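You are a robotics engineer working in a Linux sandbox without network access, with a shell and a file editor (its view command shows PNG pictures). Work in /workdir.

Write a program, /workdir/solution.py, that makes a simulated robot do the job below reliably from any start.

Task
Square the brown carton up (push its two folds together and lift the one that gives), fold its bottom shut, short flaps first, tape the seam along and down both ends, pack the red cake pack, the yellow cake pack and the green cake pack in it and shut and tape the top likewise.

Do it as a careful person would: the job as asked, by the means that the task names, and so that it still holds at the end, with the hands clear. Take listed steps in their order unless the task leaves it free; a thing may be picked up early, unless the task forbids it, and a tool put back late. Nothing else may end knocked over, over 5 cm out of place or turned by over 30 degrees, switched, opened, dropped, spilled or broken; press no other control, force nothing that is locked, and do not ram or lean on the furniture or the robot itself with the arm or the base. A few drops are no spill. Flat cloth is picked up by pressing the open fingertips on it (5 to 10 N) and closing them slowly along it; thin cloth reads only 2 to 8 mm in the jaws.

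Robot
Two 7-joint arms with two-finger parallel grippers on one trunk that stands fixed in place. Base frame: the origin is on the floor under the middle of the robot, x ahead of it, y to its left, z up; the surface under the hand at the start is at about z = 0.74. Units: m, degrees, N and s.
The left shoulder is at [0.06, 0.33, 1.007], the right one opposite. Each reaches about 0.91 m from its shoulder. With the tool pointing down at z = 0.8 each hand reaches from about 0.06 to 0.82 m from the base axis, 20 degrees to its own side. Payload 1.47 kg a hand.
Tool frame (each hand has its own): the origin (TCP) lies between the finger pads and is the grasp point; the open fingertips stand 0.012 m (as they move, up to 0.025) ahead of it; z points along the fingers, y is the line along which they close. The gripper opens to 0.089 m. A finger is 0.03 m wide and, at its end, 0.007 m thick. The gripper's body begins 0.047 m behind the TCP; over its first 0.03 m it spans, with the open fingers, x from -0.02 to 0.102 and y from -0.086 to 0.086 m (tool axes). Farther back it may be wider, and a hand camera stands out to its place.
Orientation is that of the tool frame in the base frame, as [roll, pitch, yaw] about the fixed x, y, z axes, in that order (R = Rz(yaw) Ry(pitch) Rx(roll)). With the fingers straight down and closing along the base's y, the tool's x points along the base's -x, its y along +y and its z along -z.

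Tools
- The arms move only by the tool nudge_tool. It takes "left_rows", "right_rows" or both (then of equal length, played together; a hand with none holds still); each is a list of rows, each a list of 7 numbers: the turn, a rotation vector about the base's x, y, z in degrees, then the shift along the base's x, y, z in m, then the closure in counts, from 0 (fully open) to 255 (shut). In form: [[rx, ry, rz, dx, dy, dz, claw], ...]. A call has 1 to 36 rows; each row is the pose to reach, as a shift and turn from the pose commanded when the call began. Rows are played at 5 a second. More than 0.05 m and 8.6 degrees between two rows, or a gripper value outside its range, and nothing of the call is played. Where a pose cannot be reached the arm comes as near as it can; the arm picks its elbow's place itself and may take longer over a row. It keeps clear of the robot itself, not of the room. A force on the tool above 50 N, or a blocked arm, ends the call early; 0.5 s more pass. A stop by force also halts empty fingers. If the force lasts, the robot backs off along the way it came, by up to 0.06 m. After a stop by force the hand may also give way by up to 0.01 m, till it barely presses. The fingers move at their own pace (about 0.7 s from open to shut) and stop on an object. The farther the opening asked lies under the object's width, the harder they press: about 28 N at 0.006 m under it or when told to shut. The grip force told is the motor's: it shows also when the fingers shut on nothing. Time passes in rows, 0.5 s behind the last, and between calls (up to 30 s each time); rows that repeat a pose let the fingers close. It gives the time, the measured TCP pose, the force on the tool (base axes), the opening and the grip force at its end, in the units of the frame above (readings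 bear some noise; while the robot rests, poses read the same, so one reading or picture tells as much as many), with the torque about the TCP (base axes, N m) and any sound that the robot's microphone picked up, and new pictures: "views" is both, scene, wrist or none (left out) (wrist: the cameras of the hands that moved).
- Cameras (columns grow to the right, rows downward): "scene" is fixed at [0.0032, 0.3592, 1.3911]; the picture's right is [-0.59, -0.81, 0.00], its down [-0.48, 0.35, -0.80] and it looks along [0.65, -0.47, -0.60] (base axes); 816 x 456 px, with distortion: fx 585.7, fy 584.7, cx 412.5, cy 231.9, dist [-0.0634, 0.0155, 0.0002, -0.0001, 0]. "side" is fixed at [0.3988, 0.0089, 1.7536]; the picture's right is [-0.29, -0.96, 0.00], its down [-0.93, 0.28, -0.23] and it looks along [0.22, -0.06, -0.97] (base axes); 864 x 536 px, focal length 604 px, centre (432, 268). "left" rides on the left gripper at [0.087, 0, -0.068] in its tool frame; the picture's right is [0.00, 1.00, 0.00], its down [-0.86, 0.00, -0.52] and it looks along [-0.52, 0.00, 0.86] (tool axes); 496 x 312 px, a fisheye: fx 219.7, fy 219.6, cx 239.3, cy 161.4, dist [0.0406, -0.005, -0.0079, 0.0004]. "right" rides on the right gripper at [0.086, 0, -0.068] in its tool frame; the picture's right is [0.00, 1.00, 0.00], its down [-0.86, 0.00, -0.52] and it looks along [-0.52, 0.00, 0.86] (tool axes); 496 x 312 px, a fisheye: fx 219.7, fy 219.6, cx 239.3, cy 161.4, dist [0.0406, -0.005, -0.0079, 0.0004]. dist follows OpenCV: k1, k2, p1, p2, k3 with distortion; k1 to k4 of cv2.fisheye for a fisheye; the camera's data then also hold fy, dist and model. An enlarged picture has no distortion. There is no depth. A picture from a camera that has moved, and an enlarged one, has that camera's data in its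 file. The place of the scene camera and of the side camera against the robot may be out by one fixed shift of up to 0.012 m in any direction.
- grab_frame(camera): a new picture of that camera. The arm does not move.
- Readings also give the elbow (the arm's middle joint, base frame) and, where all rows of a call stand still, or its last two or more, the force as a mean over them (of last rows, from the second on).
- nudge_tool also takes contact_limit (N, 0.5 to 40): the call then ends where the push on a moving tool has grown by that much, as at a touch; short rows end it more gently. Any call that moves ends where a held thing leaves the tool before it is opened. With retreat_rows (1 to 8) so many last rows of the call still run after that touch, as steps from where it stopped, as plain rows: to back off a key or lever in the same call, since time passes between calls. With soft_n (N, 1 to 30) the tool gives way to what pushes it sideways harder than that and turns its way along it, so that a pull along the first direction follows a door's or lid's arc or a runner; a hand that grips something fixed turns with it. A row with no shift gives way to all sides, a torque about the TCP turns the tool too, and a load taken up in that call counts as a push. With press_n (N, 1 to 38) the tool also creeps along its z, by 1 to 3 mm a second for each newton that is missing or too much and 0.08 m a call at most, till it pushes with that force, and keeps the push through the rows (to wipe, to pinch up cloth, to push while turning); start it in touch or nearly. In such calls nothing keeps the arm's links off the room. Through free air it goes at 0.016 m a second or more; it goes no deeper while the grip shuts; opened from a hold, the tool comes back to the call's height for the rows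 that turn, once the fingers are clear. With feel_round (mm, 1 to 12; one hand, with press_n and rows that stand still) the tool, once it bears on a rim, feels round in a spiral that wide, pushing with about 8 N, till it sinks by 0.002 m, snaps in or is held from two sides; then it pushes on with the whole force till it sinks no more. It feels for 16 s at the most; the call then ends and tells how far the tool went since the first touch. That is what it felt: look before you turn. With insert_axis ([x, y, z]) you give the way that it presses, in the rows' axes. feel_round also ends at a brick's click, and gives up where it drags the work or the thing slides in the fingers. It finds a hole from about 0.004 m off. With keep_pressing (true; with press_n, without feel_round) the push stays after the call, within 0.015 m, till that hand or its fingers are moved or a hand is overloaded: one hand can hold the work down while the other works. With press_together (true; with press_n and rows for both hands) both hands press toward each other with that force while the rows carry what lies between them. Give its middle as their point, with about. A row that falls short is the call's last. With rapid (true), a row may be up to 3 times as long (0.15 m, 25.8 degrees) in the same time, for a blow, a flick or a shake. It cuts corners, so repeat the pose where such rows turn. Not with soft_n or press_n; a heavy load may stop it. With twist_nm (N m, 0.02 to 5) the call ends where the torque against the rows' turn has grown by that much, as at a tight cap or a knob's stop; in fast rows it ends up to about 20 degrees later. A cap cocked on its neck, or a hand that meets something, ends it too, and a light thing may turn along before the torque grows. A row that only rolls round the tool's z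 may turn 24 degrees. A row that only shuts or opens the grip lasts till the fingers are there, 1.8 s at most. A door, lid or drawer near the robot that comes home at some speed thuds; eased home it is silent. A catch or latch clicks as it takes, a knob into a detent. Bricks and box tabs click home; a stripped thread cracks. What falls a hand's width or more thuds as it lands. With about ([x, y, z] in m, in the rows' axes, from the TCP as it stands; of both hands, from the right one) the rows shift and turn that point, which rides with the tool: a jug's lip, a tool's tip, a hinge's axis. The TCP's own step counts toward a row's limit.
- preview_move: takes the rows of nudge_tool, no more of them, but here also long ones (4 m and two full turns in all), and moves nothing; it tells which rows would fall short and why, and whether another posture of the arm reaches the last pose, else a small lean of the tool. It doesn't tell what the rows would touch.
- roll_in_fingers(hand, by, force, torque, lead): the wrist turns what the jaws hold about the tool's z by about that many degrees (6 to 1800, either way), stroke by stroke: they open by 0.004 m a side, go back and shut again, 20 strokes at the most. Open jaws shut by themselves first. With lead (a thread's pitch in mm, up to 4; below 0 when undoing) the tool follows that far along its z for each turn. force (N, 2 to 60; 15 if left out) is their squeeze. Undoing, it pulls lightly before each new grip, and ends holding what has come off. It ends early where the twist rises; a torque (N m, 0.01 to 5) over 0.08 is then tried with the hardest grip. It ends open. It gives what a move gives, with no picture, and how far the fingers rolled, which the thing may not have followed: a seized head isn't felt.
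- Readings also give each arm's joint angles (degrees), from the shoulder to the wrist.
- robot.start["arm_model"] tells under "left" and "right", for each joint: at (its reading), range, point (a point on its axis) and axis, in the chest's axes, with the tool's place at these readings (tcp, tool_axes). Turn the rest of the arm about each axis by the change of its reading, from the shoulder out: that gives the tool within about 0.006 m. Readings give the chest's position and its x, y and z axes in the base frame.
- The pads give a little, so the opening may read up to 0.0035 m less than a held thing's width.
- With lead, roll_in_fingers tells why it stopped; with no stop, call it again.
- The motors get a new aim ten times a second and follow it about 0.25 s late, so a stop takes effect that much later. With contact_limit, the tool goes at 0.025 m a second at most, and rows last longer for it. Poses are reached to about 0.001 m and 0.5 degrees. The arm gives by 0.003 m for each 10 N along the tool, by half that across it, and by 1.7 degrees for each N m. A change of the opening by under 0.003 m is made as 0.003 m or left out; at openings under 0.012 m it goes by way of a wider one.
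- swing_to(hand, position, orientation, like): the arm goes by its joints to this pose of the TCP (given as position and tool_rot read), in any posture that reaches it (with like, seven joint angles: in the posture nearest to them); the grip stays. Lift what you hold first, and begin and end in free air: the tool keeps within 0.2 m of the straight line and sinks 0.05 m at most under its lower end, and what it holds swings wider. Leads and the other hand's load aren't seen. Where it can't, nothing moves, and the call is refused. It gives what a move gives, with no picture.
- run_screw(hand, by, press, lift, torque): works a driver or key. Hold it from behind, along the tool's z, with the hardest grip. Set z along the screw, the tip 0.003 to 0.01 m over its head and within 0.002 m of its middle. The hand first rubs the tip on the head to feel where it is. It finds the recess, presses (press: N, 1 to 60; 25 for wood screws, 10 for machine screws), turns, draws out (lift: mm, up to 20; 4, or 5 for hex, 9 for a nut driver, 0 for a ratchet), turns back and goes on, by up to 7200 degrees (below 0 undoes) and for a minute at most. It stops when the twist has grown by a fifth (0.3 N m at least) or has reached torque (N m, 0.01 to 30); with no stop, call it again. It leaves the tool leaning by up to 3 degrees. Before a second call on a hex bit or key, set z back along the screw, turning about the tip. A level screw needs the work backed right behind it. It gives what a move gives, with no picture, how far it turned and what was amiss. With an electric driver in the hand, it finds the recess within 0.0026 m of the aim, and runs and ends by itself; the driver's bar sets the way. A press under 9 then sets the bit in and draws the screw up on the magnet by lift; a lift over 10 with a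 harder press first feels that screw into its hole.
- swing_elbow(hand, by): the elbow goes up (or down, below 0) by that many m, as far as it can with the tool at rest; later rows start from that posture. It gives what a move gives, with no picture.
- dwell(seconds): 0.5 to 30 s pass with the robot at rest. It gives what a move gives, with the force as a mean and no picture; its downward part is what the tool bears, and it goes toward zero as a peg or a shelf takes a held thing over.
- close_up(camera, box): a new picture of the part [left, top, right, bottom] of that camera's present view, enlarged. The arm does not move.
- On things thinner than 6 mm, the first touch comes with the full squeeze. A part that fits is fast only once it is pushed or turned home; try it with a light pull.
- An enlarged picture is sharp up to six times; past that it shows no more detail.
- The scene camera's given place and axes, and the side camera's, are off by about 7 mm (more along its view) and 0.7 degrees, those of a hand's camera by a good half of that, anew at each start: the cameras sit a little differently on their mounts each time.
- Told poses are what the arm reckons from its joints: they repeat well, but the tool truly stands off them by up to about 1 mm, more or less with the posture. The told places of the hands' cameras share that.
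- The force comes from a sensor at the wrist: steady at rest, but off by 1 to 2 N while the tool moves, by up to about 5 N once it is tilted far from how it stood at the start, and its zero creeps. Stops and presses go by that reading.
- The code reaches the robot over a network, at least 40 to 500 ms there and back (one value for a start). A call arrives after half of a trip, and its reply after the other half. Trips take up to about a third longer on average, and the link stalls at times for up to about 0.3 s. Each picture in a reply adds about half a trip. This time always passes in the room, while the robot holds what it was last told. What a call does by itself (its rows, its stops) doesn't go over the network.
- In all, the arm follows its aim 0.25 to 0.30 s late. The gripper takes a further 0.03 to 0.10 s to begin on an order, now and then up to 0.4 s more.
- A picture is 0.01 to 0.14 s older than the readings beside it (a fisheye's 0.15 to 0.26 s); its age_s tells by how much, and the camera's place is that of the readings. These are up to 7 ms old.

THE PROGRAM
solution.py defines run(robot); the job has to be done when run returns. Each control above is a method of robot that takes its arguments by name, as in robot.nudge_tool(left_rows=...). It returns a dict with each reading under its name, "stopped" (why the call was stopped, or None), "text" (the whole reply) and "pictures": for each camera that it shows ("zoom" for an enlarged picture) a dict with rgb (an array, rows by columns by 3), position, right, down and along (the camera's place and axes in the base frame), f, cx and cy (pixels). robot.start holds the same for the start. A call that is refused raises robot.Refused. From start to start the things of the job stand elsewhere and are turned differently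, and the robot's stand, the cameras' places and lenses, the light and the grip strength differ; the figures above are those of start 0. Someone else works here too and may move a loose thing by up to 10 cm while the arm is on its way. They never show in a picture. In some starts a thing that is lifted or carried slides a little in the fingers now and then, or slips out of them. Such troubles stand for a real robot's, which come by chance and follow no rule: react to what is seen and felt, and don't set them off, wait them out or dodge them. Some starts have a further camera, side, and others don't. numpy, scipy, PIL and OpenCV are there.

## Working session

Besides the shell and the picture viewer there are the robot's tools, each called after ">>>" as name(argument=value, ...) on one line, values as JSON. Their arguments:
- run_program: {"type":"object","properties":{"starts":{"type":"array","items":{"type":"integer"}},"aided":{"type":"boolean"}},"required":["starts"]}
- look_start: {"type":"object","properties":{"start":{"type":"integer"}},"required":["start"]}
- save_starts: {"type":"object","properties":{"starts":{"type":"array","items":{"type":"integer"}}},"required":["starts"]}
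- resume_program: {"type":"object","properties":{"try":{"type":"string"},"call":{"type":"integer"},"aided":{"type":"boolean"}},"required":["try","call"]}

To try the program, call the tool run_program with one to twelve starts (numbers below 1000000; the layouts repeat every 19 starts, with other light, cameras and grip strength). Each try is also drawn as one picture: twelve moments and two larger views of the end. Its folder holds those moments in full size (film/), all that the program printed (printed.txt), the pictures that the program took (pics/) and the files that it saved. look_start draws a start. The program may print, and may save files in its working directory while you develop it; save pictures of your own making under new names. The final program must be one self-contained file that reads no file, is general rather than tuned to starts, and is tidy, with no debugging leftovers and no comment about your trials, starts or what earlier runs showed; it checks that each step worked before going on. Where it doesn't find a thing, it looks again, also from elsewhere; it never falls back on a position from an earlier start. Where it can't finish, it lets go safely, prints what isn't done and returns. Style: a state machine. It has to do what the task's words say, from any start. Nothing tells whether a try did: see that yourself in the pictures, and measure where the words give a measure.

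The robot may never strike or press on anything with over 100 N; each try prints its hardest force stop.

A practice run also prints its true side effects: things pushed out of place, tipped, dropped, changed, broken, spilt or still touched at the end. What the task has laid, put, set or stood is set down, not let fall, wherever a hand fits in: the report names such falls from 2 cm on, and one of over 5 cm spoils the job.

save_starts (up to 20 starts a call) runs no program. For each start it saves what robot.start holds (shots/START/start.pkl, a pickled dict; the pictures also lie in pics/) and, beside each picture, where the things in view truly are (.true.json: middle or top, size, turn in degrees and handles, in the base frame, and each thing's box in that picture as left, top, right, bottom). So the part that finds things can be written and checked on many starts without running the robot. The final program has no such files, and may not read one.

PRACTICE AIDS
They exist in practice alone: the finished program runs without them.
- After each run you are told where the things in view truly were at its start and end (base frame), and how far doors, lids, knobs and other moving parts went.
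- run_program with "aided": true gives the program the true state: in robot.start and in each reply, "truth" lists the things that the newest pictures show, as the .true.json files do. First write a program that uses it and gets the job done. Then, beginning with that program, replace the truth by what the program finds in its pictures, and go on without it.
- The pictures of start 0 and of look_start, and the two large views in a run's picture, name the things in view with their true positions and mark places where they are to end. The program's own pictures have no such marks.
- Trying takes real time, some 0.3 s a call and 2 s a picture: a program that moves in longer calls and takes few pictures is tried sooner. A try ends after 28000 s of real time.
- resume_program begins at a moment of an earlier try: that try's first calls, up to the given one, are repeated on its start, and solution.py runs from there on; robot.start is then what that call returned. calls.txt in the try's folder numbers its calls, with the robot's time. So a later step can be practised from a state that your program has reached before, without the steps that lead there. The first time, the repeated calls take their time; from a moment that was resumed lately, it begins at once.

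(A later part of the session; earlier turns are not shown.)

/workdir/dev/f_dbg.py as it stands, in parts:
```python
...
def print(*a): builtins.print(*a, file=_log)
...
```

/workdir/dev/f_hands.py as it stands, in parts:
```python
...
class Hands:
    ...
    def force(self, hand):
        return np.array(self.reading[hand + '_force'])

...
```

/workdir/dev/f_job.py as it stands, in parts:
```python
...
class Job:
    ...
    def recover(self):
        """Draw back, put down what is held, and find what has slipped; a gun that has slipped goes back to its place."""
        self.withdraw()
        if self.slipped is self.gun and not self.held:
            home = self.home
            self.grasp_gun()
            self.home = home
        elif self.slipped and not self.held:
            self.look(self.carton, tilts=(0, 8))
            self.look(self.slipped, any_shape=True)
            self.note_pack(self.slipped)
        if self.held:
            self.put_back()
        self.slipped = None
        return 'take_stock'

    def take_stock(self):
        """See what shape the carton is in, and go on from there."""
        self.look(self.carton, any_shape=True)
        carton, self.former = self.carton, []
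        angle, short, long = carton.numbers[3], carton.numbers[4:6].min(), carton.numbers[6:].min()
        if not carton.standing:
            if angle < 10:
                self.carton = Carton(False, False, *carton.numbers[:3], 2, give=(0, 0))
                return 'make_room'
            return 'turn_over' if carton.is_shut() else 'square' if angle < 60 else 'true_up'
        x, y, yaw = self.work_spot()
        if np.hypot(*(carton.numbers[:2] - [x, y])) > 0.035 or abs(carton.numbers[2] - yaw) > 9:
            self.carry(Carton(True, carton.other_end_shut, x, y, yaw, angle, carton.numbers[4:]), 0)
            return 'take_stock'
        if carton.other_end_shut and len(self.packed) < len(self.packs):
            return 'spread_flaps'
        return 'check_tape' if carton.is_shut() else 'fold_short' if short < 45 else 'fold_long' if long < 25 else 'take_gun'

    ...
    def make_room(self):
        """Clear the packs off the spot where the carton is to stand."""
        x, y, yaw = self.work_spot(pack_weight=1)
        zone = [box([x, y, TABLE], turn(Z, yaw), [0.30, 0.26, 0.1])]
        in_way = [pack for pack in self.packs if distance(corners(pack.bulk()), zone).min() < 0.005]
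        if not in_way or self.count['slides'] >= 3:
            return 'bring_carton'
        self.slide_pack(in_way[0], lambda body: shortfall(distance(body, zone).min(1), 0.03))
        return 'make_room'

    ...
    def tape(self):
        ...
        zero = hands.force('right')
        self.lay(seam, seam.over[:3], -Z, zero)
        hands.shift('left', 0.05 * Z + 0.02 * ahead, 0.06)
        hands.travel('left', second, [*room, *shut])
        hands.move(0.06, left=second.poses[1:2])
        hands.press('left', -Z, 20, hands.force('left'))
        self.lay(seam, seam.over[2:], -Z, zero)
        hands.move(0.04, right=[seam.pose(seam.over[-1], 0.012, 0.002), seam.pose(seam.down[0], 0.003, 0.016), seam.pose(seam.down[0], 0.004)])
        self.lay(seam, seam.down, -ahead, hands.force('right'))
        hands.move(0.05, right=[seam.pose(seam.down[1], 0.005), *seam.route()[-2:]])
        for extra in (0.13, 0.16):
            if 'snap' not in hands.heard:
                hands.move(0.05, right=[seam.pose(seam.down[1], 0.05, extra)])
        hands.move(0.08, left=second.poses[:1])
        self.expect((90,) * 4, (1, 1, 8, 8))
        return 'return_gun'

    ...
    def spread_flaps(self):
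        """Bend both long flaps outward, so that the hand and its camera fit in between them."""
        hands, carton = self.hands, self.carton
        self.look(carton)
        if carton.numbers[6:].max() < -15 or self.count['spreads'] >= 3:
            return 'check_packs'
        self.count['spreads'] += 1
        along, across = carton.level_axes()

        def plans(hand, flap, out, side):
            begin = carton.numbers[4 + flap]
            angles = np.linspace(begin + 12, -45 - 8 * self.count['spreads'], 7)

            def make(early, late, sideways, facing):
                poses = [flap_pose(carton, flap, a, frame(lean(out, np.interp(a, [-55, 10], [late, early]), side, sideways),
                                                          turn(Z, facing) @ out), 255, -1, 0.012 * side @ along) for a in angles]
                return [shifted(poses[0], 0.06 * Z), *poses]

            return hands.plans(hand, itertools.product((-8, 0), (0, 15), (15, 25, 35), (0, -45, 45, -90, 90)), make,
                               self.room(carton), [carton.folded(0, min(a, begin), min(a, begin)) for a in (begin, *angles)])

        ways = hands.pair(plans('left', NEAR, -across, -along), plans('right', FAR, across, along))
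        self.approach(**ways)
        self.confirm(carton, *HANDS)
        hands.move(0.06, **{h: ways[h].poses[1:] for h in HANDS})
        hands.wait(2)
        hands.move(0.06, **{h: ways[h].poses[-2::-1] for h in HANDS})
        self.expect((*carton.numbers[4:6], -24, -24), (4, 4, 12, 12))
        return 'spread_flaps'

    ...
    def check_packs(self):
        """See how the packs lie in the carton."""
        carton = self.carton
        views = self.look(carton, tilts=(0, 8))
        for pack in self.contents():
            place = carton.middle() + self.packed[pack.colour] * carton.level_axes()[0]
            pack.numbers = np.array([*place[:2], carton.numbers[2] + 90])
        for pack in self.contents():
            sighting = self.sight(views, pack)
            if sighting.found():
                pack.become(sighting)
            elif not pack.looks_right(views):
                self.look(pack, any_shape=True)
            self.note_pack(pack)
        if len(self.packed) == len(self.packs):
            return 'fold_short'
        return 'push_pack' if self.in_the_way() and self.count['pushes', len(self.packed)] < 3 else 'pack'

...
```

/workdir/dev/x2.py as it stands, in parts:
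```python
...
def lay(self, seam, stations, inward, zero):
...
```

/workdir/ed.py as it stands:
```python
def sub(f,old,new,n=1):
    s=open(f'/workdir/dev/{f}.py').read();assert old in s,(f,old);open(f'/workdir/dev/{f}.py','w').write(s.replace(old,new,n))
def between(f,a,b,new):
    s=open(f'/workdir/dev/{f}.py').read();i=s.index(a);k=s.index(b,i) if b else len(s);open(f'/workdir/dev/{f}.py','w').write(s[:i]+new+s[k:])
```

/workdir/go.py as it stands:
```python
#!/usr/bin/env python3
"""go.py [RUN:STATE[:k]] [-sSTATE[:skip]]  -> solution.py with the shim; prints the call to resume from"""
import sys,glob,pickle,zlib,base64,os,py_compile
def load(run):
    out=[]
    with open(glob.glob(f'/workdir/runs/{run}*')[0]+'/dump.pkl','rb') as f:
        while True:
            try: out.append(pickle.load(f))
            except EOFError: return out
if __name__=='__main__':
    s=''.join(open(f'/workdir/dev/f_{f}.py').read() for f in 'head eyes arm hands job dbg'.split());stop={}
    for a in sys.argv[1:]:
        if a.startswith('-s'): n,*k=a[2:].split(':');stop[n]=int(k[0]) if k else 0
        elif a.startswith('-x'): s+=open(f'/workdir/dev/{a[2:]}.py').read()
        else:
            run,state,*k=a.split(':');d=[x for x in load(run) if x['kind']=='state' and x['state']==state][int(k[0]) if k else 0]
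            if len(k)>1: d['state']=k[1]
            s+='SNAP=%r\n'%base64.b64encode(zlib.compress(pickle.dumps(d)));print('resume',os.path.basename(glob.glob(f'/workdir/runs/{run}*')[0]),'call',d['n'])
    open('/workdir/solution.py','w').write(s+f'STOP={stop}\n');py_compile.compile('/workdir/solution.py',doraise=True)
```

```bash
cd /workdir && grep 'WALL\|heard' runs/047_start0/log.txt | sed 's/  */ /g' | awk '/WALL/{print; next} {print "    " $1, $(NF-1), $NF}' | cut -c1-100 | paste - - - 
```

```text
    [616] g27 heard=rip	WALL start (-0.122, -0.07, 88) rip	WALL z -0.0659 F 6.3 
WALL z -0.0619 F 5.8 	WALL z -0.0578 F 6.2 	    [622] g28 heard=rip
WALL z -0.0538 F 6.3 rip	WALL z -0.0497 F 6.1 	    [624] heard=snap, rip
WALL z -0.0456 F 6.0 snap, rip	WALL z -0.0416 F 6.1 	    [626] g28 heard=rip
WALL z -0.0375 F 6.1 rip	WALL z -0.0334 F 6.2 	WALL z -0.0294 F 5.8 
WALL z -0.0253 F 6.2 	WALL z -0.0213 F 5.9 	    [631] g28 heard=rip
WALL z -0.0172 F 6.0 rip	WALL z -0.0131 F 6.4 	WALL z -0.0091 F 5.9 
WALL z -0.0050 F 6.1 	    [640] g28 heard=rip	    [641] g28 heard=rip
    [642] heard=rip, rip	    [657] heard=rip, rip	    [658] heard=rip, rip
    [659] g28 heard=rip	    [664] g28 heard=rip	WALL start (0.122, -0.009, 43) rip
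WALL z -0.0128 F 6.4 	WALL z -0.0166 F 5.9 	    [669] g28 heard=rip
WALL z -0.0204 F 5.7 rip	WALL z -0.0243 F 5.7 	WALL z -0.0281 F 5.9 
WALL z -0.0319 F 6.0 	WALL z -0.0357 F 5.7 	    [674] g28 heard=rip
WALL z -0.0395 F 5.8 rip	WALL z -0.0433 F 5.7 	    [676] heard=snap, rip
WALL z -0.0471 F 5.6 snap, rip	WALL z -0.0509 F 5.9 	    [678] g28 heard=rip
WALL z -0.0548 F 5.7 rip	WALL z -0.0586 F 5.8 	WALL z -0.0624 F 5.9 
WALL z -0.0662 F 5.4 	WALL z -0.0700 F 5.5 	
```

```bash
cd /workdir
python3 - <<'E'
from ed import *
sub('f_job',"""        self.lay(seam, seam.down, -ahead, hands.force('right'))
""","""        self.lay(seam, seam.down, -ahead, hands.force('right'))
        hands.heard = ''
""")
E
./go.py
```

```text
(no output)
```

>>> run_program(starts=[1,2,3,4,5,6], aided=true)

```text
start 1: the program ran to its end; ended at 1275 s after 812 calls; force stops 0; side effects: none; picture: runs/048_start1/film.png
truly, at the start (base frame, m): brown carton middle [0.53, -0.092, 0.742], turned -103.0 degrees; red cake pack middle [0.536, 0.259, 0.759], turned -130.0 degrees; brown carton inside top [0.492, -0.083, 0.823], turned -103.0 degrees; yellow cake pack middle [0.485, 0.116, 0.759], turned -160.0 degrees; green cake pack middle [0.713, 0.077, 0.759], turned -153.0 degrees; brown carton back bottom flap middle [0.41, -0.228, 0.751], turned to 0.0 degrees (shut 90.0, open 0.0); brown carton front bottom flap middle [0.446, -0.072, 0.742], turned to 0.0 degrees (shut 90.0, open 0.0); brown carton left bottom flap middle [0.456, -0.049, 0.748], turned to 0.0 degrees (shut 90.0, open 0.0); brown carton back wall middle [0.494, -0.248, 0.751], turned to 178.0 degrees (shut 90.0, open 0.0); brown carton right bottom flap middle [0.408, -0.253, 0.745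], turned to -0.0 degrees (shut 90.0, open 0.0); brown carton left wall middle [0.536, -0.068, 0.748], turned to 2.0 degrees (shut 90.0, open 0.0); brown carton right wall middle [0.488, -0.272, 0.745], turned to 2.0 degrees (shut 90.0, open 0.0); brown carton back top flap middle [0.578, -0.267, 0.751], turned to 0.0 degrees (shut 90.0, open 0.0); brown carton left top flap middle [0.616, -0.087, 0.748], turned to 0.0 degrees (shut 90.0, open 0.0); brown carton front top flap middle [0.614, -0.112, 0.742], turned to 0.0 degrees (shut 90.0, open 0.0); brown carton right top flap middle [0.568, -0.291, 0.745], turned to -0.0 degrees (shut 90.0, open 0.0)
truly, at the end (base frame, m): brown carton middle [0.573, -0.099, 0.787], turned -72.0 degrees; red cake pack middle [0.528, -0.196, 0.766], turned -161.0 degrees; brown carton inside top [0.495, -0.124, 0.748], turned -72.0 degrees; yellow cake pack middle [0.474, -0.052, 0.766], turned -161.0 degrees; green cake pack middle [0.496, -0.128, 0.766], turned -162.0 degrees; brown carton left top flap middle [0.477, -0.063, 0.829], turned to 90.0 degrees (shut 90.0, open 0.0); brown carton right top flap middle [0.515, -0.19, 0.829], turned to 90.0 degrees (shut 90.0, open 0.0); brown carton left wall middle [0.463, -0.024, 0.787], turned to 88.1 degrees (shut 90.0, open 0.0); brown carton right wall middle [0.528, -0.228, 0.787], turned to 88.1 degrees (shut 90.0, open 0.0); brown carton front top flap middle [0.534, -0.111, 0.833], turned to 90.3 degrees (shut 90.0, open 0.0); brown carton back top flap middle [0.458, -0.141, 0.833], turned to 90.3 degrees (shut 90.0, open 0.0); brown carton left bottom flap middle [0.477, -0.063, 0.745], turned to 89.7 degrees (shut 90.0, open 0.0); brown carton back wall middle [0.419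, -0.153, 0.787], turned to 91.9 degrees (shut 90.0, open 0.0); brown carton front bottom flap middle [0.534, -0.111, 0.742], turned to 90.0 degrees (shut 90.0, open 0.0); brown carton back bottom flap middle [0.458, -0.141, 0.742], turned to 90.0 degrees (shut 90.0, open 0.0); blue tape gun middle [0.634, -0.576, 0.769], turned 22.0 degrees
truly, parts that move: brown carton back bottom flap turns from 90 (shut) to 0 (open) degrees: 0 at the start, 0 to 90.3 on the way, 90 at the end; brown carton front bottom flap turns from 90 (shut) to 0 (open) degrees: 0 at the start, 0 to 90.3 on the way, 90 at the end; brown carton left bottom flap turns from 90 (shut) to 0 (open) degrees: 0 at the start, 0 to 123.9 on the way, 89.7 at the end; brown carton back wall turns from 90 (shut) to 0 (open) degrees: 178 at the start, 45 to 178 on the way, 91.9 at the end; brown carton right bottom flap turns from 90 (shut) to 0 (open) degrees: -0 at the start, -0 to 119.9 on the way, 89.7 at the end; brown carton left wall turns from 90 (shut) to 0 (open) degrees: 2 at the start, 2 to 135 on the way, 88.1 at the end; brown carton right wall turns from 90 (shut) to 0 (open) degrees: 2 at the start, 2 to 135 on the way, 88.1 at the end; brown carton back top flap turns from 90 (shut) to 0 (open) degrees: 0 at the start, -61.4 to 90.3 on the way, 90.3 at the end

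start 2: the program ran to its end; ended at 1365 s after 845 calls; force stops 0; side effects: none; picture: runs/048_start2/film.png
truly, at the start (base frame, m): brown carton middle [0.546, -0.002, 0.742], turned -95.0 degrees; red cake pack middle [0.411, 0.177, 0.759], turned -67.0 degrees; brown carton inside top [0.507, 0.001, 0.823], turned -95.0 degrees; yellow cake pack middle [0.543, 0.265, 0.759], turned -52.0 degrees; green cake pack middle [0.768, 0.278, 0.759], turned -2.0 degrees; brown carton back bottom flap middle [0.447, -0.154, 0.751], turned to 0.0 degrees (shut 90.0, open 0.0); brown carton back wall middle [0.533, -0.162, 0.751], turned to 178.0 degrees (shut 90.0, open 0.0); brown carton front bottom flap middle [0.46, 0.005, 0.742], turned to 0.0 degrees (shut 90.0, open 0.0); brown carton left bottom flap middle [0.466, 0.03, 0.748], turned to 0.0 degrees (shut 90.0, open 0.0); brown carton left wall middle [0.548, 0.023, 0.748], turned to 2.0 degrees (shut 90.0, open 0.0); brown carton back top flap middle [0.619, -0.169, 0.751], turned to 0.0 degrees (shut 90.0, open 0.0); brown carton right top flap middle [0.613, -0.194, 0.745], turned to -0.0 degrees (shut 90.0, open 0.0); brown carton front top flap middle [0.632, -0.01, 0.742], turned to 0.0 degrees (shut 90.0, open 0.0); brown carton left top flap middle [0.63, 0.016, 0.748], turned to 0.0 degrees (shut 90.0, open 0.0); leaflet middle [0.829, -0.02, 0.873], turned -109.0 degrees
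truly, at the end (base frame, m): brown carton middle [0.54, -0.096, 0.787], turned -73.0 degrees; red cake pack middle [0.486, -0.195, 0.766], turned -162.0 degrees; brown carton inside top [0.462, -0.12, 0.748], turned -73.0 degrees; yellow cake pack middle [0.444, -0.047, 0.766], turned -162.0 degrees; green cake pack middle [0.461, -0.123, 0.766], turned 17.0 degrees; brown carton left top flap middle [0.443, -0.059, 0.829], turned to 90.0 degrees (shut 90.0, open 0.0); brown carton right top flap middle [0.481, -0.186, 0.829], turned to 90.0 degrees (shut 90.0, open 0.0); brown carton left wall middle [0.431, -0.02, 0.787], turned to 88.7 degrees (shut 90.0, open 0.0); brown carton back top flap middle [0.423, -0.136, 0.833], turned to 90.3 degrees (shut 90.0, open 0.0); brown carton front top flap middle [0.501, -0.108, 0.833], turned to 90.3 degrees (shut 90.0, open 0.0); brown carton right wall middle [0.494, -0.224, 0.787], turned to 88.7 degrees (shut 90.0, open 0.0); brown carton back wall middle [0.384, -0.148, 0.787], turned to 91.3 degrees (shut 90.0, open 0.0); brown carton left bottom flap middle [0.443, -0.059, 0.745], turned to 89.7 degrees (shut 90.0, open 0.0); brown carton back bottom flap middle [0.423, -0.136, 0.742], turned to 90.0 degrees (shut 90.0, open 0.0); brown carton front bottom flap middle [0.501, -0.108, 0.742], turned to 90.0 degrees (shut 90.0, open 0.0); blue tape gun middle [0.594, -0.461, 0.769], turned -15.0 degrees
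truly, parts that move: brown carton back bottom flap turns from 90 (shut) to 0 (open) degrees: 0 at the start, 0 to 90.3 on the way, 90 at the end; brown carton back wall turns from 90 (shut) to 0 (open) degrees: 178 at the start, 45 to 178 on the way, 91.3 at the end; brown carton front bottom flap turns from 90 (shut) to 0 (open) degrees: 0 at the start, 0 to 90.3 on the way, 90 at the end; brown carton left bottom flap turns from 90 (shut) to 0 (open) degrees: 0 at the start, 0 to 123 on the way, 89.7 at the end; brown carton left wall turns from 90 (shut) to 0 (open) degrees: 2 at the start, 2 to 135 on the way, 88.7 at the end; brown carton back top flap turns from 90 (shut) to 0 (open) degrees: 0 at the start, -37.3 to 90.3 on the way, 90.3 at the end; brown carton right top flap turns from 90 (shut) to 0 (open) degrees: -0 at the start, -0 to 115.4 on the way, 90 at the end; brown carton front top flap turns from 90 (shut) to 0 (open) degrees: 0 at the start, -58.4 to 90.3 on the way, 90.3 at the end

start 3: the program ran to its end; ended at 1411 s after 730 calls; force stops 0; side effects: none; picture: runs/048_start3/film.png
truly, at the start (base frame, m): brown carton middle [0.478, -0.176, 0.742], turned -103.0 degrees; red cake pack middle [0.702, -0.104, 0.759], turned -126.0 degrees; brown carton inside top [0.439, -0.167, 0.823], turned -103.0 degrees; yellow cake pack middle [0.441, 0.086, 0.759], turned -161.0 degrees; green cake pack middle [0.712, 0.081, 0.759], turned -76.0 degrees; brown carton left bottom flap middle [0.403, -0.132, 0.748], turned to 0.0 degrees (shut 90.0, open 0.0); brown carton front bottom flap middle [0.394, -0.156, 0.742], turned to 0.0 degrees (shut 90.0, open 0.0); brown carton back bottom flap middle [0.357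, -0.311, 0.751], turned to 0.0 degrees (shut 90.0, open 0.0); brown carton left wall middle [0.483, -0.151, 0.748], turned to 2.0 degrees (shut 90.0, open 0.0); brown carton back wall middle [0.441, -0.331, 0.751], turned to 178.0 degrees (shut 90.0, open 0.0); brown carton right bottom flap middle [0.355, -0.337, 0.745], turned to -0.0 degrees (shut 90.0, open 0.0); brown carton right wall middle [0.435, -0.356, 0.745], turned to 2.0 degrees (shut 90.0, open 0.0); brown carton left top flap middle [0.564, -0.17, 0.748], turned to 0.0 degrees (shut 90.0, open 0.0); brown carton front top flap middle [0.562, -0.196, 0.742], turned to 0.0 degrees (shut 90.0, open 0.0); brown carton back top flap middle [0.525, -0.351, 0.751], turned to 0.0 degrees (shut 90.0, open 0.0); brown carton right top flap middle [0.515, -0.375, 0.745], turned to -0.0 degrees (shut 90.0, open 0.0)
truly, at the end (base frame, m): brown carton middle [0.507, -0.107, 0.787], turned -74.0 degrees; red cake pack middle [0.45, -0.207, 0.766], turned -162.0 degrees; brown carton inside top [0.429, -0.13, 0.748], turned -74.0 degrees; yellow cake pack middle [0.407, -0.059, 0.766], turned -162.0 degrees; green cake pack middle [0.431, -0.132, 0.766], turned 16.0 degrees; brown carton right top flap middle [0.447, -0.197, 0.829], turned to 90.0 degrees (shut 90.0, open 0.0); brown carton left top flap middle [0.413, -0.069, 0.829], turned to 90.0 degrees (shut 90.0, open 0.0); brown carton right wall middle [0.459, -0.235, 0.787], turned to 87.7 degrees (shut 90.0, open 0.0); brown carton left wall middle [0.4, -0.03, 0.787], turned to 87.7 degrees (shut 90.0, open 0.0); brown carton back top flap middle [0.391, -0.147, 0.833], turned to 90.3 degrees (shut 90.0, open 0.0); brown carton front top flap middle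 [0.468, -0.118, 0.833], turned to 90.3 degrees (shut 90.0, open 0.0); brown carton back wall middle [0.352, -0.159, 0.787], turned to 92.3 degrees (shut 90.0, open 0.0); brown carton left bottom flap middle [0.413, -0.069, 0.745], turned to 89.7 degrees (shut 90.0, open 0.0); brown carton back bottom flap middle [0.391, -0.147, 0.742], turned to 90.0 degrees (shut 90.0, open 0.0); brown carton front bottom flap middle [0.468, -0.118, 0.742], turned to 90.0 degrees (shut 90.0, open 0.0); blue tape gun middle [0.652, -0.582, 0.769], turned 0.0 degrees
truly, parts that move: brown carton left bottom flap turns from 90 (shut) to 0 (open) degrees: 0 at the start, 0 to 127.6 on the way, 89.7 at the end; brown carton front bottom flap turns from 90 (shut) to 0 (open) degrees: 0 at the start, 0 to 90.3 on the way, 90 at the end; brown carton back bottom flap turns from 90 (shut) to 0 (open) degrees: 0 at the start, -15.7 to 90.3 on the way, 90 at the end; brown carton left wall turns from 90 (shut) to 0 (open) degrees: 2 at the start, 2 to 135 on the way, 87.7 at the end; brown carton back wall turns from 90 (shut) to 0 (open) degrees: 178 at the start, 45 to 178 on the way, 92.3 at the end; brown carton right bottom flap turns from 90 (shut) to 0 (open) degrees: -0 at the start, -0 to 116 on the way, 89.7 at the end; brown carton right wall turns from 90 (shut) to 0 (open) degrees: 2 at the start, 2 to 135 on the way, 87.7 at the end; brown carton left top flap turns from 90 (shut) to 0 (open) degrees: 0 at the start, 0 to 112.9 on the way, 90 at the end

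start 4: the program ran to its end; ended at 447 s after 265 calls; force stops 0; side effects: none; picture: runs/048_start4/film.png
truly, at the start (base frame, m): brown carton middle [0.571, -0.102, 0.742], turned -77.0 degrees; red cake pack middle [0.478, 0.113, 0.759], turned 86.0 degrees; brown carton inside top [0.533, -0.111, 0.823], turned -77.0 degrees; yellow cake pack middle [0.572, 0.182, 0.759], turned -105.0 degrees; green cake pack middle [0.756, 0.142, 0.759], turned -121.0 degrees; brown carton front bottom flap middle [0.487, -0.122, 0.742], turned to 0.0 degrees (shut 90.0, open 0.0); brown carton left bottom flap middle [0.485, -0.096, 0.748], turned to 0.0 degrees (shut 90.0, open 0.0); brown carton back bottom flap middle [0.523, -0.277, 0.751], turned to 0.0 degrees (shut 90.0, open 0.0); brown carton left wall middle [0.565, -0.078, 0.748], turned to 2.0 degrees (shut 90.0, open 0.0); brown carton back wall middle [0.607, -0.258, 0.751], turned to 178.0 degrees (shut 90.0, open 0.0); brown carton left top flap middle [0.646, -0.059, 0.748], turned to 0.0 degrees (shut 90.0, open 0.0); brown carton front top flap middle [0.655, -0.083, 0.742], turned to 0.0 degrees (shut 90.0, open 0.0); brown carton back top flap middle [0.691, -0.238, 0.751], turned to 0.0 degrees (shut 90.0, open 0.0)
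truly, at the end (base frame, m): brown carton middle [0.458, -0.151, 0.866], turned -72.0 degrees; red cake pack middle [0.478, 0.113, 0.759], turned 86.0 degrees; brown carton inside top [0.536, -0.126, 0.906], turned -72.0 degrees; yellow cake pack middle [0.572, 0.182, 0.759], turned -105.0 degrees; green cake pack middle [0.756, 0.142, 0.759], turned -121.0 degrees; brown carton left bottom flap middle [0.515, -0.065, 0.91], turned to 88.2 degrees (shut 90.0, open 0.0); brown carton front bottom flap middle [0.489, -0.141, 0.937], turned to 53.0 degrees (shut 90.0, open 0.0); brown carton back bottom flap middle [0.584, -0.114, 0.937], turned to 52.8 degrees (shut 90.0, open 0.0); brown carton left wall middle [0.504, -0.026, 0.866], turned to 88.8 degrees (shut 90.0, open 0.0); brown carton right bottom flap middle [0.557, -0.19, 0.91], turned to 88.2 degrees (shut 90.0, open 0.0); brown carton back wall middle [0.615, -0.104, 0.866], turned to 91.2 degrees (shut 90.0, open 0.0); brown carton left top flap middle [0.504, -0.026, 0.784], turned to -0.0 degrees (shut 90.0, open 0.0); brown carton right wall middle [0.569, -0.229, 0.866], turned to 88.8 degrees (shut 90.0, open 0.0); brown carton front top flap middle [0.459, -0.15, 0.78], turned to 2.1 degrees (shut 90.0, open 0.0); brown carton back top flap middle [0.613, -0.104, 0.78], turned to 1.9 degrees (shut 90.0, open 0.0); brown carton right top flap middle [0.569, -0.229, 0.784], turned to 0.0 degrees (shut 90.0, open 0.0)
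truly, parts that move: brown carton front bottom flap turns from 90 (shut) to 0 (open) degrees: 0 at the start, 0 to 90.3 on the way, 53 at the end; brown carton left bottom flap turns from 90 (shut) to 0 (open) degrees: 0 at the start, 0 to 123.6 on the way, 88.2 at the end; brown carton back bottom flap turns from 90 (shut) to 0 (open) degrees: 0 at the start, 0 to 90.3 on the way, 52.8 at the end; brown carton left wall turns from 90 (shut) to 0 (open) degrees: 2 at the start, 2 to 135 on the way, 88.8 at the end; brown carton back wall turns from 90 (shut) to 0 (open) degrees: 178 at the start, 45 to 178 on the way, 91.2 at the end; brown carton left top flap turns from 90 (shut) to 0 (open) degrees: 0 at the start, 0 to 0 on the way, -0 at the end; brown carton front top flap turns from 90 (shut) to 0 (open) degrees: 0 at the start, -0.9 to 5.9 on the way, 2.1 at the end; brown carton back top flap turns from 90 (shut) to 0 (open) degrees: 0 at the start, 0 to 2.9 on the way, 1.9 at the end

start 5: the program ran to its end; ended at 475 s after 243 calls; force stops 0; side effects: none; picture: runs/048_start5/film.png
truly, at the start (base frame, m): brown carton middle [0.473, -0.105, 0.742], turned -49.0 degrees; red cake pack middle [0.358, 0.261, 0.759], turned 76.0 degrees; brown carton inside top [0.443, -0.131, 0.823], turned -49.0 degrees; yellow cake pack middle [0.488, 0.196, 0.759], turned -111.0 degrees; green cake pack middle [0.647, 0.263, 0.759], turned 25.0 degrees; brown carton left wall middle [0.456, -0.086, 0.748], turned to 2.0 degrees (shut 90.0, open 0.0); brown carton left bottom flap middle [0.394, -0.141, 0.748], turned to 0.0 degrees (shut 90.0, open 0.0); brown carton left top flap middle [0.518, -0.032, 0.748], turned to 0.0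 degrees (shut 90.0, open 0.0); brown carton front bottom flap middle [0.408, -0.162, 0.742], turned to 0.0 degrees (shut 90.0, open 0.0); brown carton front top flap middle [0.538, -0.049, 0.742], turned to 0.0 degrees (shut 90.0, open 0.0); brown carton back wall middle [0.578, -0.226, 0.751], turned to 178.0 degrees (shut 90.0, open 0.0); brown carton back bottom flap middle [0.513, -0.283, 0.751], turned to 0.0 degrees (shut 90.0, open 0.0); brown carton back top flap middle [0.643, -0.169, 0.751], turned to 0.0 degrees (shut 90.0, open 0.0); brown carton right bottom flap middle [0.532, -0.299, 0.745], turned to -0.0 degrees (shut 90.0, open 0.0)
truly, at the end (base frame, m): brown carton middle [0.378, -0.14, 0.866], turned -72.0 degrees; red cake pack middle [0.358, 0.261, 0.759], turned 76.0 degrees; yellow cake pack middle [0.488, 0.196, 0.759], turned -111.0 degrees; green cake pack middle [0.647, 0.263, 0.759], turned 25.0 degrees; brown carton left bottom flap middle [0.435, -0.055, 0.909], turned to 88.7 degrees (shut 90.0, open 0.0); brown carton front bottom flap middle [0.409, -0.13, 0.937], turned to 53.1 degrees (shut 90.0, open 0.0); brown carton back bottom flap middle [0.504, -0.105, 0.937], turned to 53.0 degrees (shut 90.0, open 0.0); brown carton left wall middle [0.424, -0.015, 0.866], turned to 88.1 degrees (shut 90.0, open 0.0); brown carton right bottom flap middle [0.478, -0.18, 0.909], turned to 88.7 degrees (shut 90.0, open 0.0); brown carton back wall middle [0.535, -0.095, 0.866], turned to 91.9 degrees (shut 90.0, open 0.0); brown carton right wall middle [0.489, -0.219, 0.866], turned to 88.1 degrees (shut 90.0, open 0.0); brown carton left top flap middle [0.424, -0.015, 0.784], turned to 0.0 degrees (shut 90.0, open 0.0); brown carton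 front top flap middle [0.379, -0.139, 0.78], turned to 2.0 degrees (shut 90.0, open 0.0); brown carton back top flap middle [0.534, -0.095, 0.78], turned to 1.9 degrees (shut 90.0, open 0.0); brown carton right top flap middle [0.489, -0.219, 0.784], turned to -0.0 degrees (shut 90.0, open 0.0); blue tape gun middle [0.433, -0.725, 0.767], turned 117.0 degrees
truly, parts that move: brown carton left wall turns from 90 (shut) to 0 (open) degrees: 2 at the start, 2 to 134 on the way, 88.1 at the end; brown carton left bottom flap turns from 90 (shut) to 0 (open) degrees: 0 at the start, 0 to 122.8 on the way, 88.7 at the end; brown carton left top flap turns from 90 (shut) to 0 (open) degrees: 0 at the start, 0 to 0 on the way, 0 at the end; brown carton front bottom flap turns from 90 (shut) to 0 (open) degrees: 0 at the start, 0 to 90.3 on the way, 53.1 at the end; brown carton front top flap turns from 90 (shut) to 0 (open) degrees: 0 at the start, -0.2 to 3.6 on the way, 2 at the end; brown carton back wall turns from 90 (shut) to 0 (open) degrees: 178 at the start, 46 to 178 on the way, 91.9 at the end; brown carton back bottom flap turns from 90 (shut) to 0 (open) degrees: 0 at the start, 0 to 90.3 on the way, 53 at the end; brown carton back top flap turns from 90 (shut) to 0 (open) degrees: 0 at the start, 0 to 3 on the way, 1.9 at the end

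start 6: the program ran to its end; ended at 1183 s after 731 calls; force stops 0; side effects: none; picture: runs/048_start6/film.png
truly, at the start (base frame, m): red cake pack middle [0.495, 0.092, 0.759], turned 39.0 degrees; brown carton inside top [0.562, -0.099, 0.823], turned -108.0 degrees; yellow cake pack middle [0.634, 0.156, 0.759], turned -106.0 degrees; green cake pack middle [0.749, 0.103, 0.759], turned -96.0 degrees; brown carton back top flap middle [0.631, -0.29, 0.751], turned to 0.0 degrees (shut 90.0, open 0.0); brown carton back wall middle [0.549, -0.263, 0.751], turned to 178.0 degrees (shut 90.0, open 0.0); brown carton back bottom flap middle [0.467, -0.236, 0.751], turned to 0.0 degrees (shut 90.0, open 0.0); brown carton right bottom flap middle [0.463, -0.261, 0.745], turned to -0.0 degrees (shut 90.0, open 0.0); blue tape gun middle [0.605, -0.461, 0.769], turned -22.0 degrees; brown carton front top flap middle [0.682, -0.138, 0.742], turned to 0.0 degrees (shut 90.0, open 0.0); brown carton left top flap middle [0.686, -0.113, 0.748], turned to 0.0 degrees (shut 90.0, open 0.0); brown carton left wall middle [0.607, -0.087, 0.748], turned to 2.0 degrees (shut 90.0, open 0.0); brown carton front bottom flap middle [0.518, -0.084, 0.742], turned to 0.0 degrees (shut 90.0, open 0.0); brown carton left bottom flap middle [0.529, -0.061, 0.748], turned to 0.0 degrees (shut 90.0, open 0.0); leaflet middle [0.975, -0.193, 0.873], turned -76.0 degrees
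truly, at the end (base frame, m): brown carton middle [0.614, -0.1, 0.787], turned -74.0 degrees; red cake pack middle [0.559, -0.198, 0.766], turned 18.0 degrees; brown carton inside top [0.536, -0.123, 0.748], turned -74.0 degrees; yellow cake pack middle [0.516, -0.051, 0.766], turned -162.0 degrees; green cake pack middle [0.536, -0.125, 0.766], turned 16.0 degrees; brown carton left top flap middle [0.519, -0.061, 0.829], turned to 90.0 degrees (shut 90.0, open 0.0); brown carton right top flap middle [0.554, -0.189, 0.829], turned to 90.0 degrees (shut 90.0, open 0.0); brown carton left wall middle [0.506, -0.023, 0.787], turned to 88.4 degrees (shut 90.0, open 0.0); brown carton back top flap middle [0.498, -0.139, 0.833], turned to 90.2 degrees (shut 90.0, open 0.0); brown carton front top flap middle [0.575, -0.111, 0.833], turned to 90.3 degrees (shut 90.0, open 0.0); brown carton right wall middle [0.566, -0.228, 0.787], turned to 88.4 degrees (shut 90.0, open 0.0); brown carton back wall middle [0.458, -0.15, 0.787], turned to 91.6 degrees (shut 90.0, open 0.0); brown carton left bottom flap middle [0.519, -0.061, 0.745], turned to 89.7 degrees (shut 90.0, open 0.0); brown carton front bottom flap middle [0.575, -0.111, 0.742], turned to 90.0 degrees (shut 90.0, open 0.0); brown carton back bottom flap middle [0.498, -0.139, 0.742], turned to 90.0 degrees (shut 90.0, open 0.0); blue tape gun middle [0.602, -0.465, 0.769], turned -22.0 degrees
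truly, parts that move: brown carton back top flap turns from 90 (shut) to 0 (open) degrees: 0 at the start, -44.6 to 90.3 on the way, 90.2 at the end; brown carton back wall turns from 90 (shut) to 0 (open) degrees: 178 at the start, 45 to 178 on the way, 91.6 at the end; brown carton back bottom flap turns from 90 (shut) to 0 (open) degrees: 0 at the start, 0 to 90.3 on the way, 90 at the end; brown carton right bottom flap turns from 90 (shut) to 0 (open) degrees: -0 at the start, -0 to 118.5 on the way, 89.7 at the end; brown carton front top flap turns from 90 (shut) to 0 (open) degrees: 0 at the start, -53.3 to 90.3 on the way, 90.3 at the end; brown carton left top flap turns from 90 (shut) to 0 (open) degrees: 0 at the start, 0 to 114.9 on the way, 90 at the end; brown carton left wall turns from 90 (shut) to 0 (open) degrees: 2 at the start, 2 to 135 on the way, 88.4 at the end; brown carton front bottom flap turns from 90 (shut) to 0 (open) degrees: 0 at the start, 0 to 90.3 on the way, 90 at the end
```

```bash
cd /workdir; cat > ov.sh <<'E'
#!/bin/bash
# ov.sh RUN : overview of states and troubles for each start
for d in /workdir/runs/$1*; do echo "--- $(basename $d)"; python3 - $d/log.txt <<'P'
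import sys,re
out=''
for l in open(sys.argv[1]):
    m=re.match(r'== (\w+) call (\d+) t=(\d+) cpu=(\d+)',l)
    if m: out+=(f' {m[1]}@{m[2]}' if m[1]!='end' else f' END t={m[3]} cpu={m[4]}')
    elif l.startswith('taped'):
        if '0' in l: out+=' '+l.strip().replace(' ','')
    elif not l.startswith(' '): out+='\n  !! '+l.strip()[:200]+'\n'
for a,b in (('survey','sv'),('make_room','mr'),('bring_carton','bc'),('square','sq'),('true_up','tu'),('turn_over','to'),('fold_short','fs'),('fold_long','fl'),('take_gun','tg'),('return_gun','rg'),('check_tape','ct'),('spread_flaps','sf'),('check_packs','cp'),('push_pack','pp'),('take_stock','ts')): out=out.replace(' '+a+'@',' '+b)
print(out.replace('@',''))
P
done
E
chmod +x ov.sh; ./ov.sh 048
```

```text
--- 048_start1
 sv0 mr30 bc30 bc48 sq48 tu79 tu99 to105 fs126 fl150 tg187 tape211 rg276 ct294 to307 to337 sf357 sf380 sf399 cp407 pack412 cp442 pp449 cp463 pack473 cp499 pp506 cp522 pack532 pack550 cp577 fs584 fl604
  !! fold_long: the carton has moved
 recover622 ts623 ts651 fl662 tg691 tape715 rg785 ct800
  !! The carton is packed, and taped at both ends.
 END t=1275 cpu=142
--- 048_start2
 sv0 mr30 bc30 bc51 sq51 tu78 tu99 to105 fs126 fl148 tg181 tape207 rg276
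  !! return_gun: stopped (right hand): the held thing left the tool; the commanded pose is now the measured one
 recover285
  !! recover: stopped in row 7 (right hand): the held thing left the tool; the commanded pose is now the measured one
 recover306 ts332 ct341 to346 to376 sf397 sf419 cp426 pack432 cp462 pp469 cp482 pack494 cp520 pp527 cp541 pack550 cp579 fs586 fl604 tg641 tape663
  !! tape: the right arm cannot swing there
 recover680 ts692 ts723 tg734 tape754 rg815 ct832
  !! The carton is packed, and taped at both ends.
 END t=1365 cpu=148
--- 048_start3
 sv0 mr30 bc30 sq30 tu57 tu81 to87 fs103 fl123 tg155 tape181 rg239 ct254 to264 to295 sf316 sf339 sf357 cp367 pack372 pack399 cp426 pp432 cp444 pack452 cp482 pp488 cp507 pack517 cp548 fs555 fl573 tg610 tape638 rg705 ct718
  !! The carton is packed, and taped at both ends.
 END t=1410 cpu=123
--- 048_start4
 sv0 mr30 bc30 bc49 sq49 tu80 tu100 to106 fs127 fl149 tg186 tape212
  !! tape: stopped (right hand): the held thing left the tool; the commanded pose is now the measured one
 recover220
  !! recover: the tape gun is not to be seen
 recover235
  !! recover: the tape gun is not to be seen
 recover245
  !! recover: the tape gun is not to be seen
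 recover255
  !! recover: the tape gun is not to be seen

  !! Not done: shutting and taping its bottom, packing the red pack, packing the yellow pack, packing the green pack, shutting and taping its top, seeing to what has slipped
 END t=446 cpu=81
--- 048_start5
 sv0 mr31 bc31 bc48 sq48 tu76 to87 fs105 fl128 tg162 tape189
  !! tape: stopped (right hand): the held thing left the tool; the commanded pose is now the measured one
 recover195
  !! recover: the tape gun is not to be seen
 recover210
  !! recover: the tape gun is not to be seen
 recover221
  !! recover: the tape gun is not to be seen
 recover232
  !! recover: the tape gun is not to be seen

  !! Not done: shutting and taping its bottom, packing the red pack, packing the yellow pack, packing the green pack, shutting and taping its top, seeing to what has slipped
 END t=475 cpu=77
--- 048_start6
 sv0 mr30 bc30 bc49 sq49 tu78 tu100 to106 fs124 fl145 tg181 tape204 rg267 ct284 to297 to330 sf353 sf374 cp382 pack387 cp412 pp419 cp433 pack441 cp464 pp471 cp486 pack497
  !! pack: the green pack is not where it was
 recover509 ts510 sf517 cp521 pack526 cp562 fs569 fl587 tg620 tape643 rg705 ct721
  !! The carton is packed, and taped at both ends.
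 END t=1183 cpu=129
```

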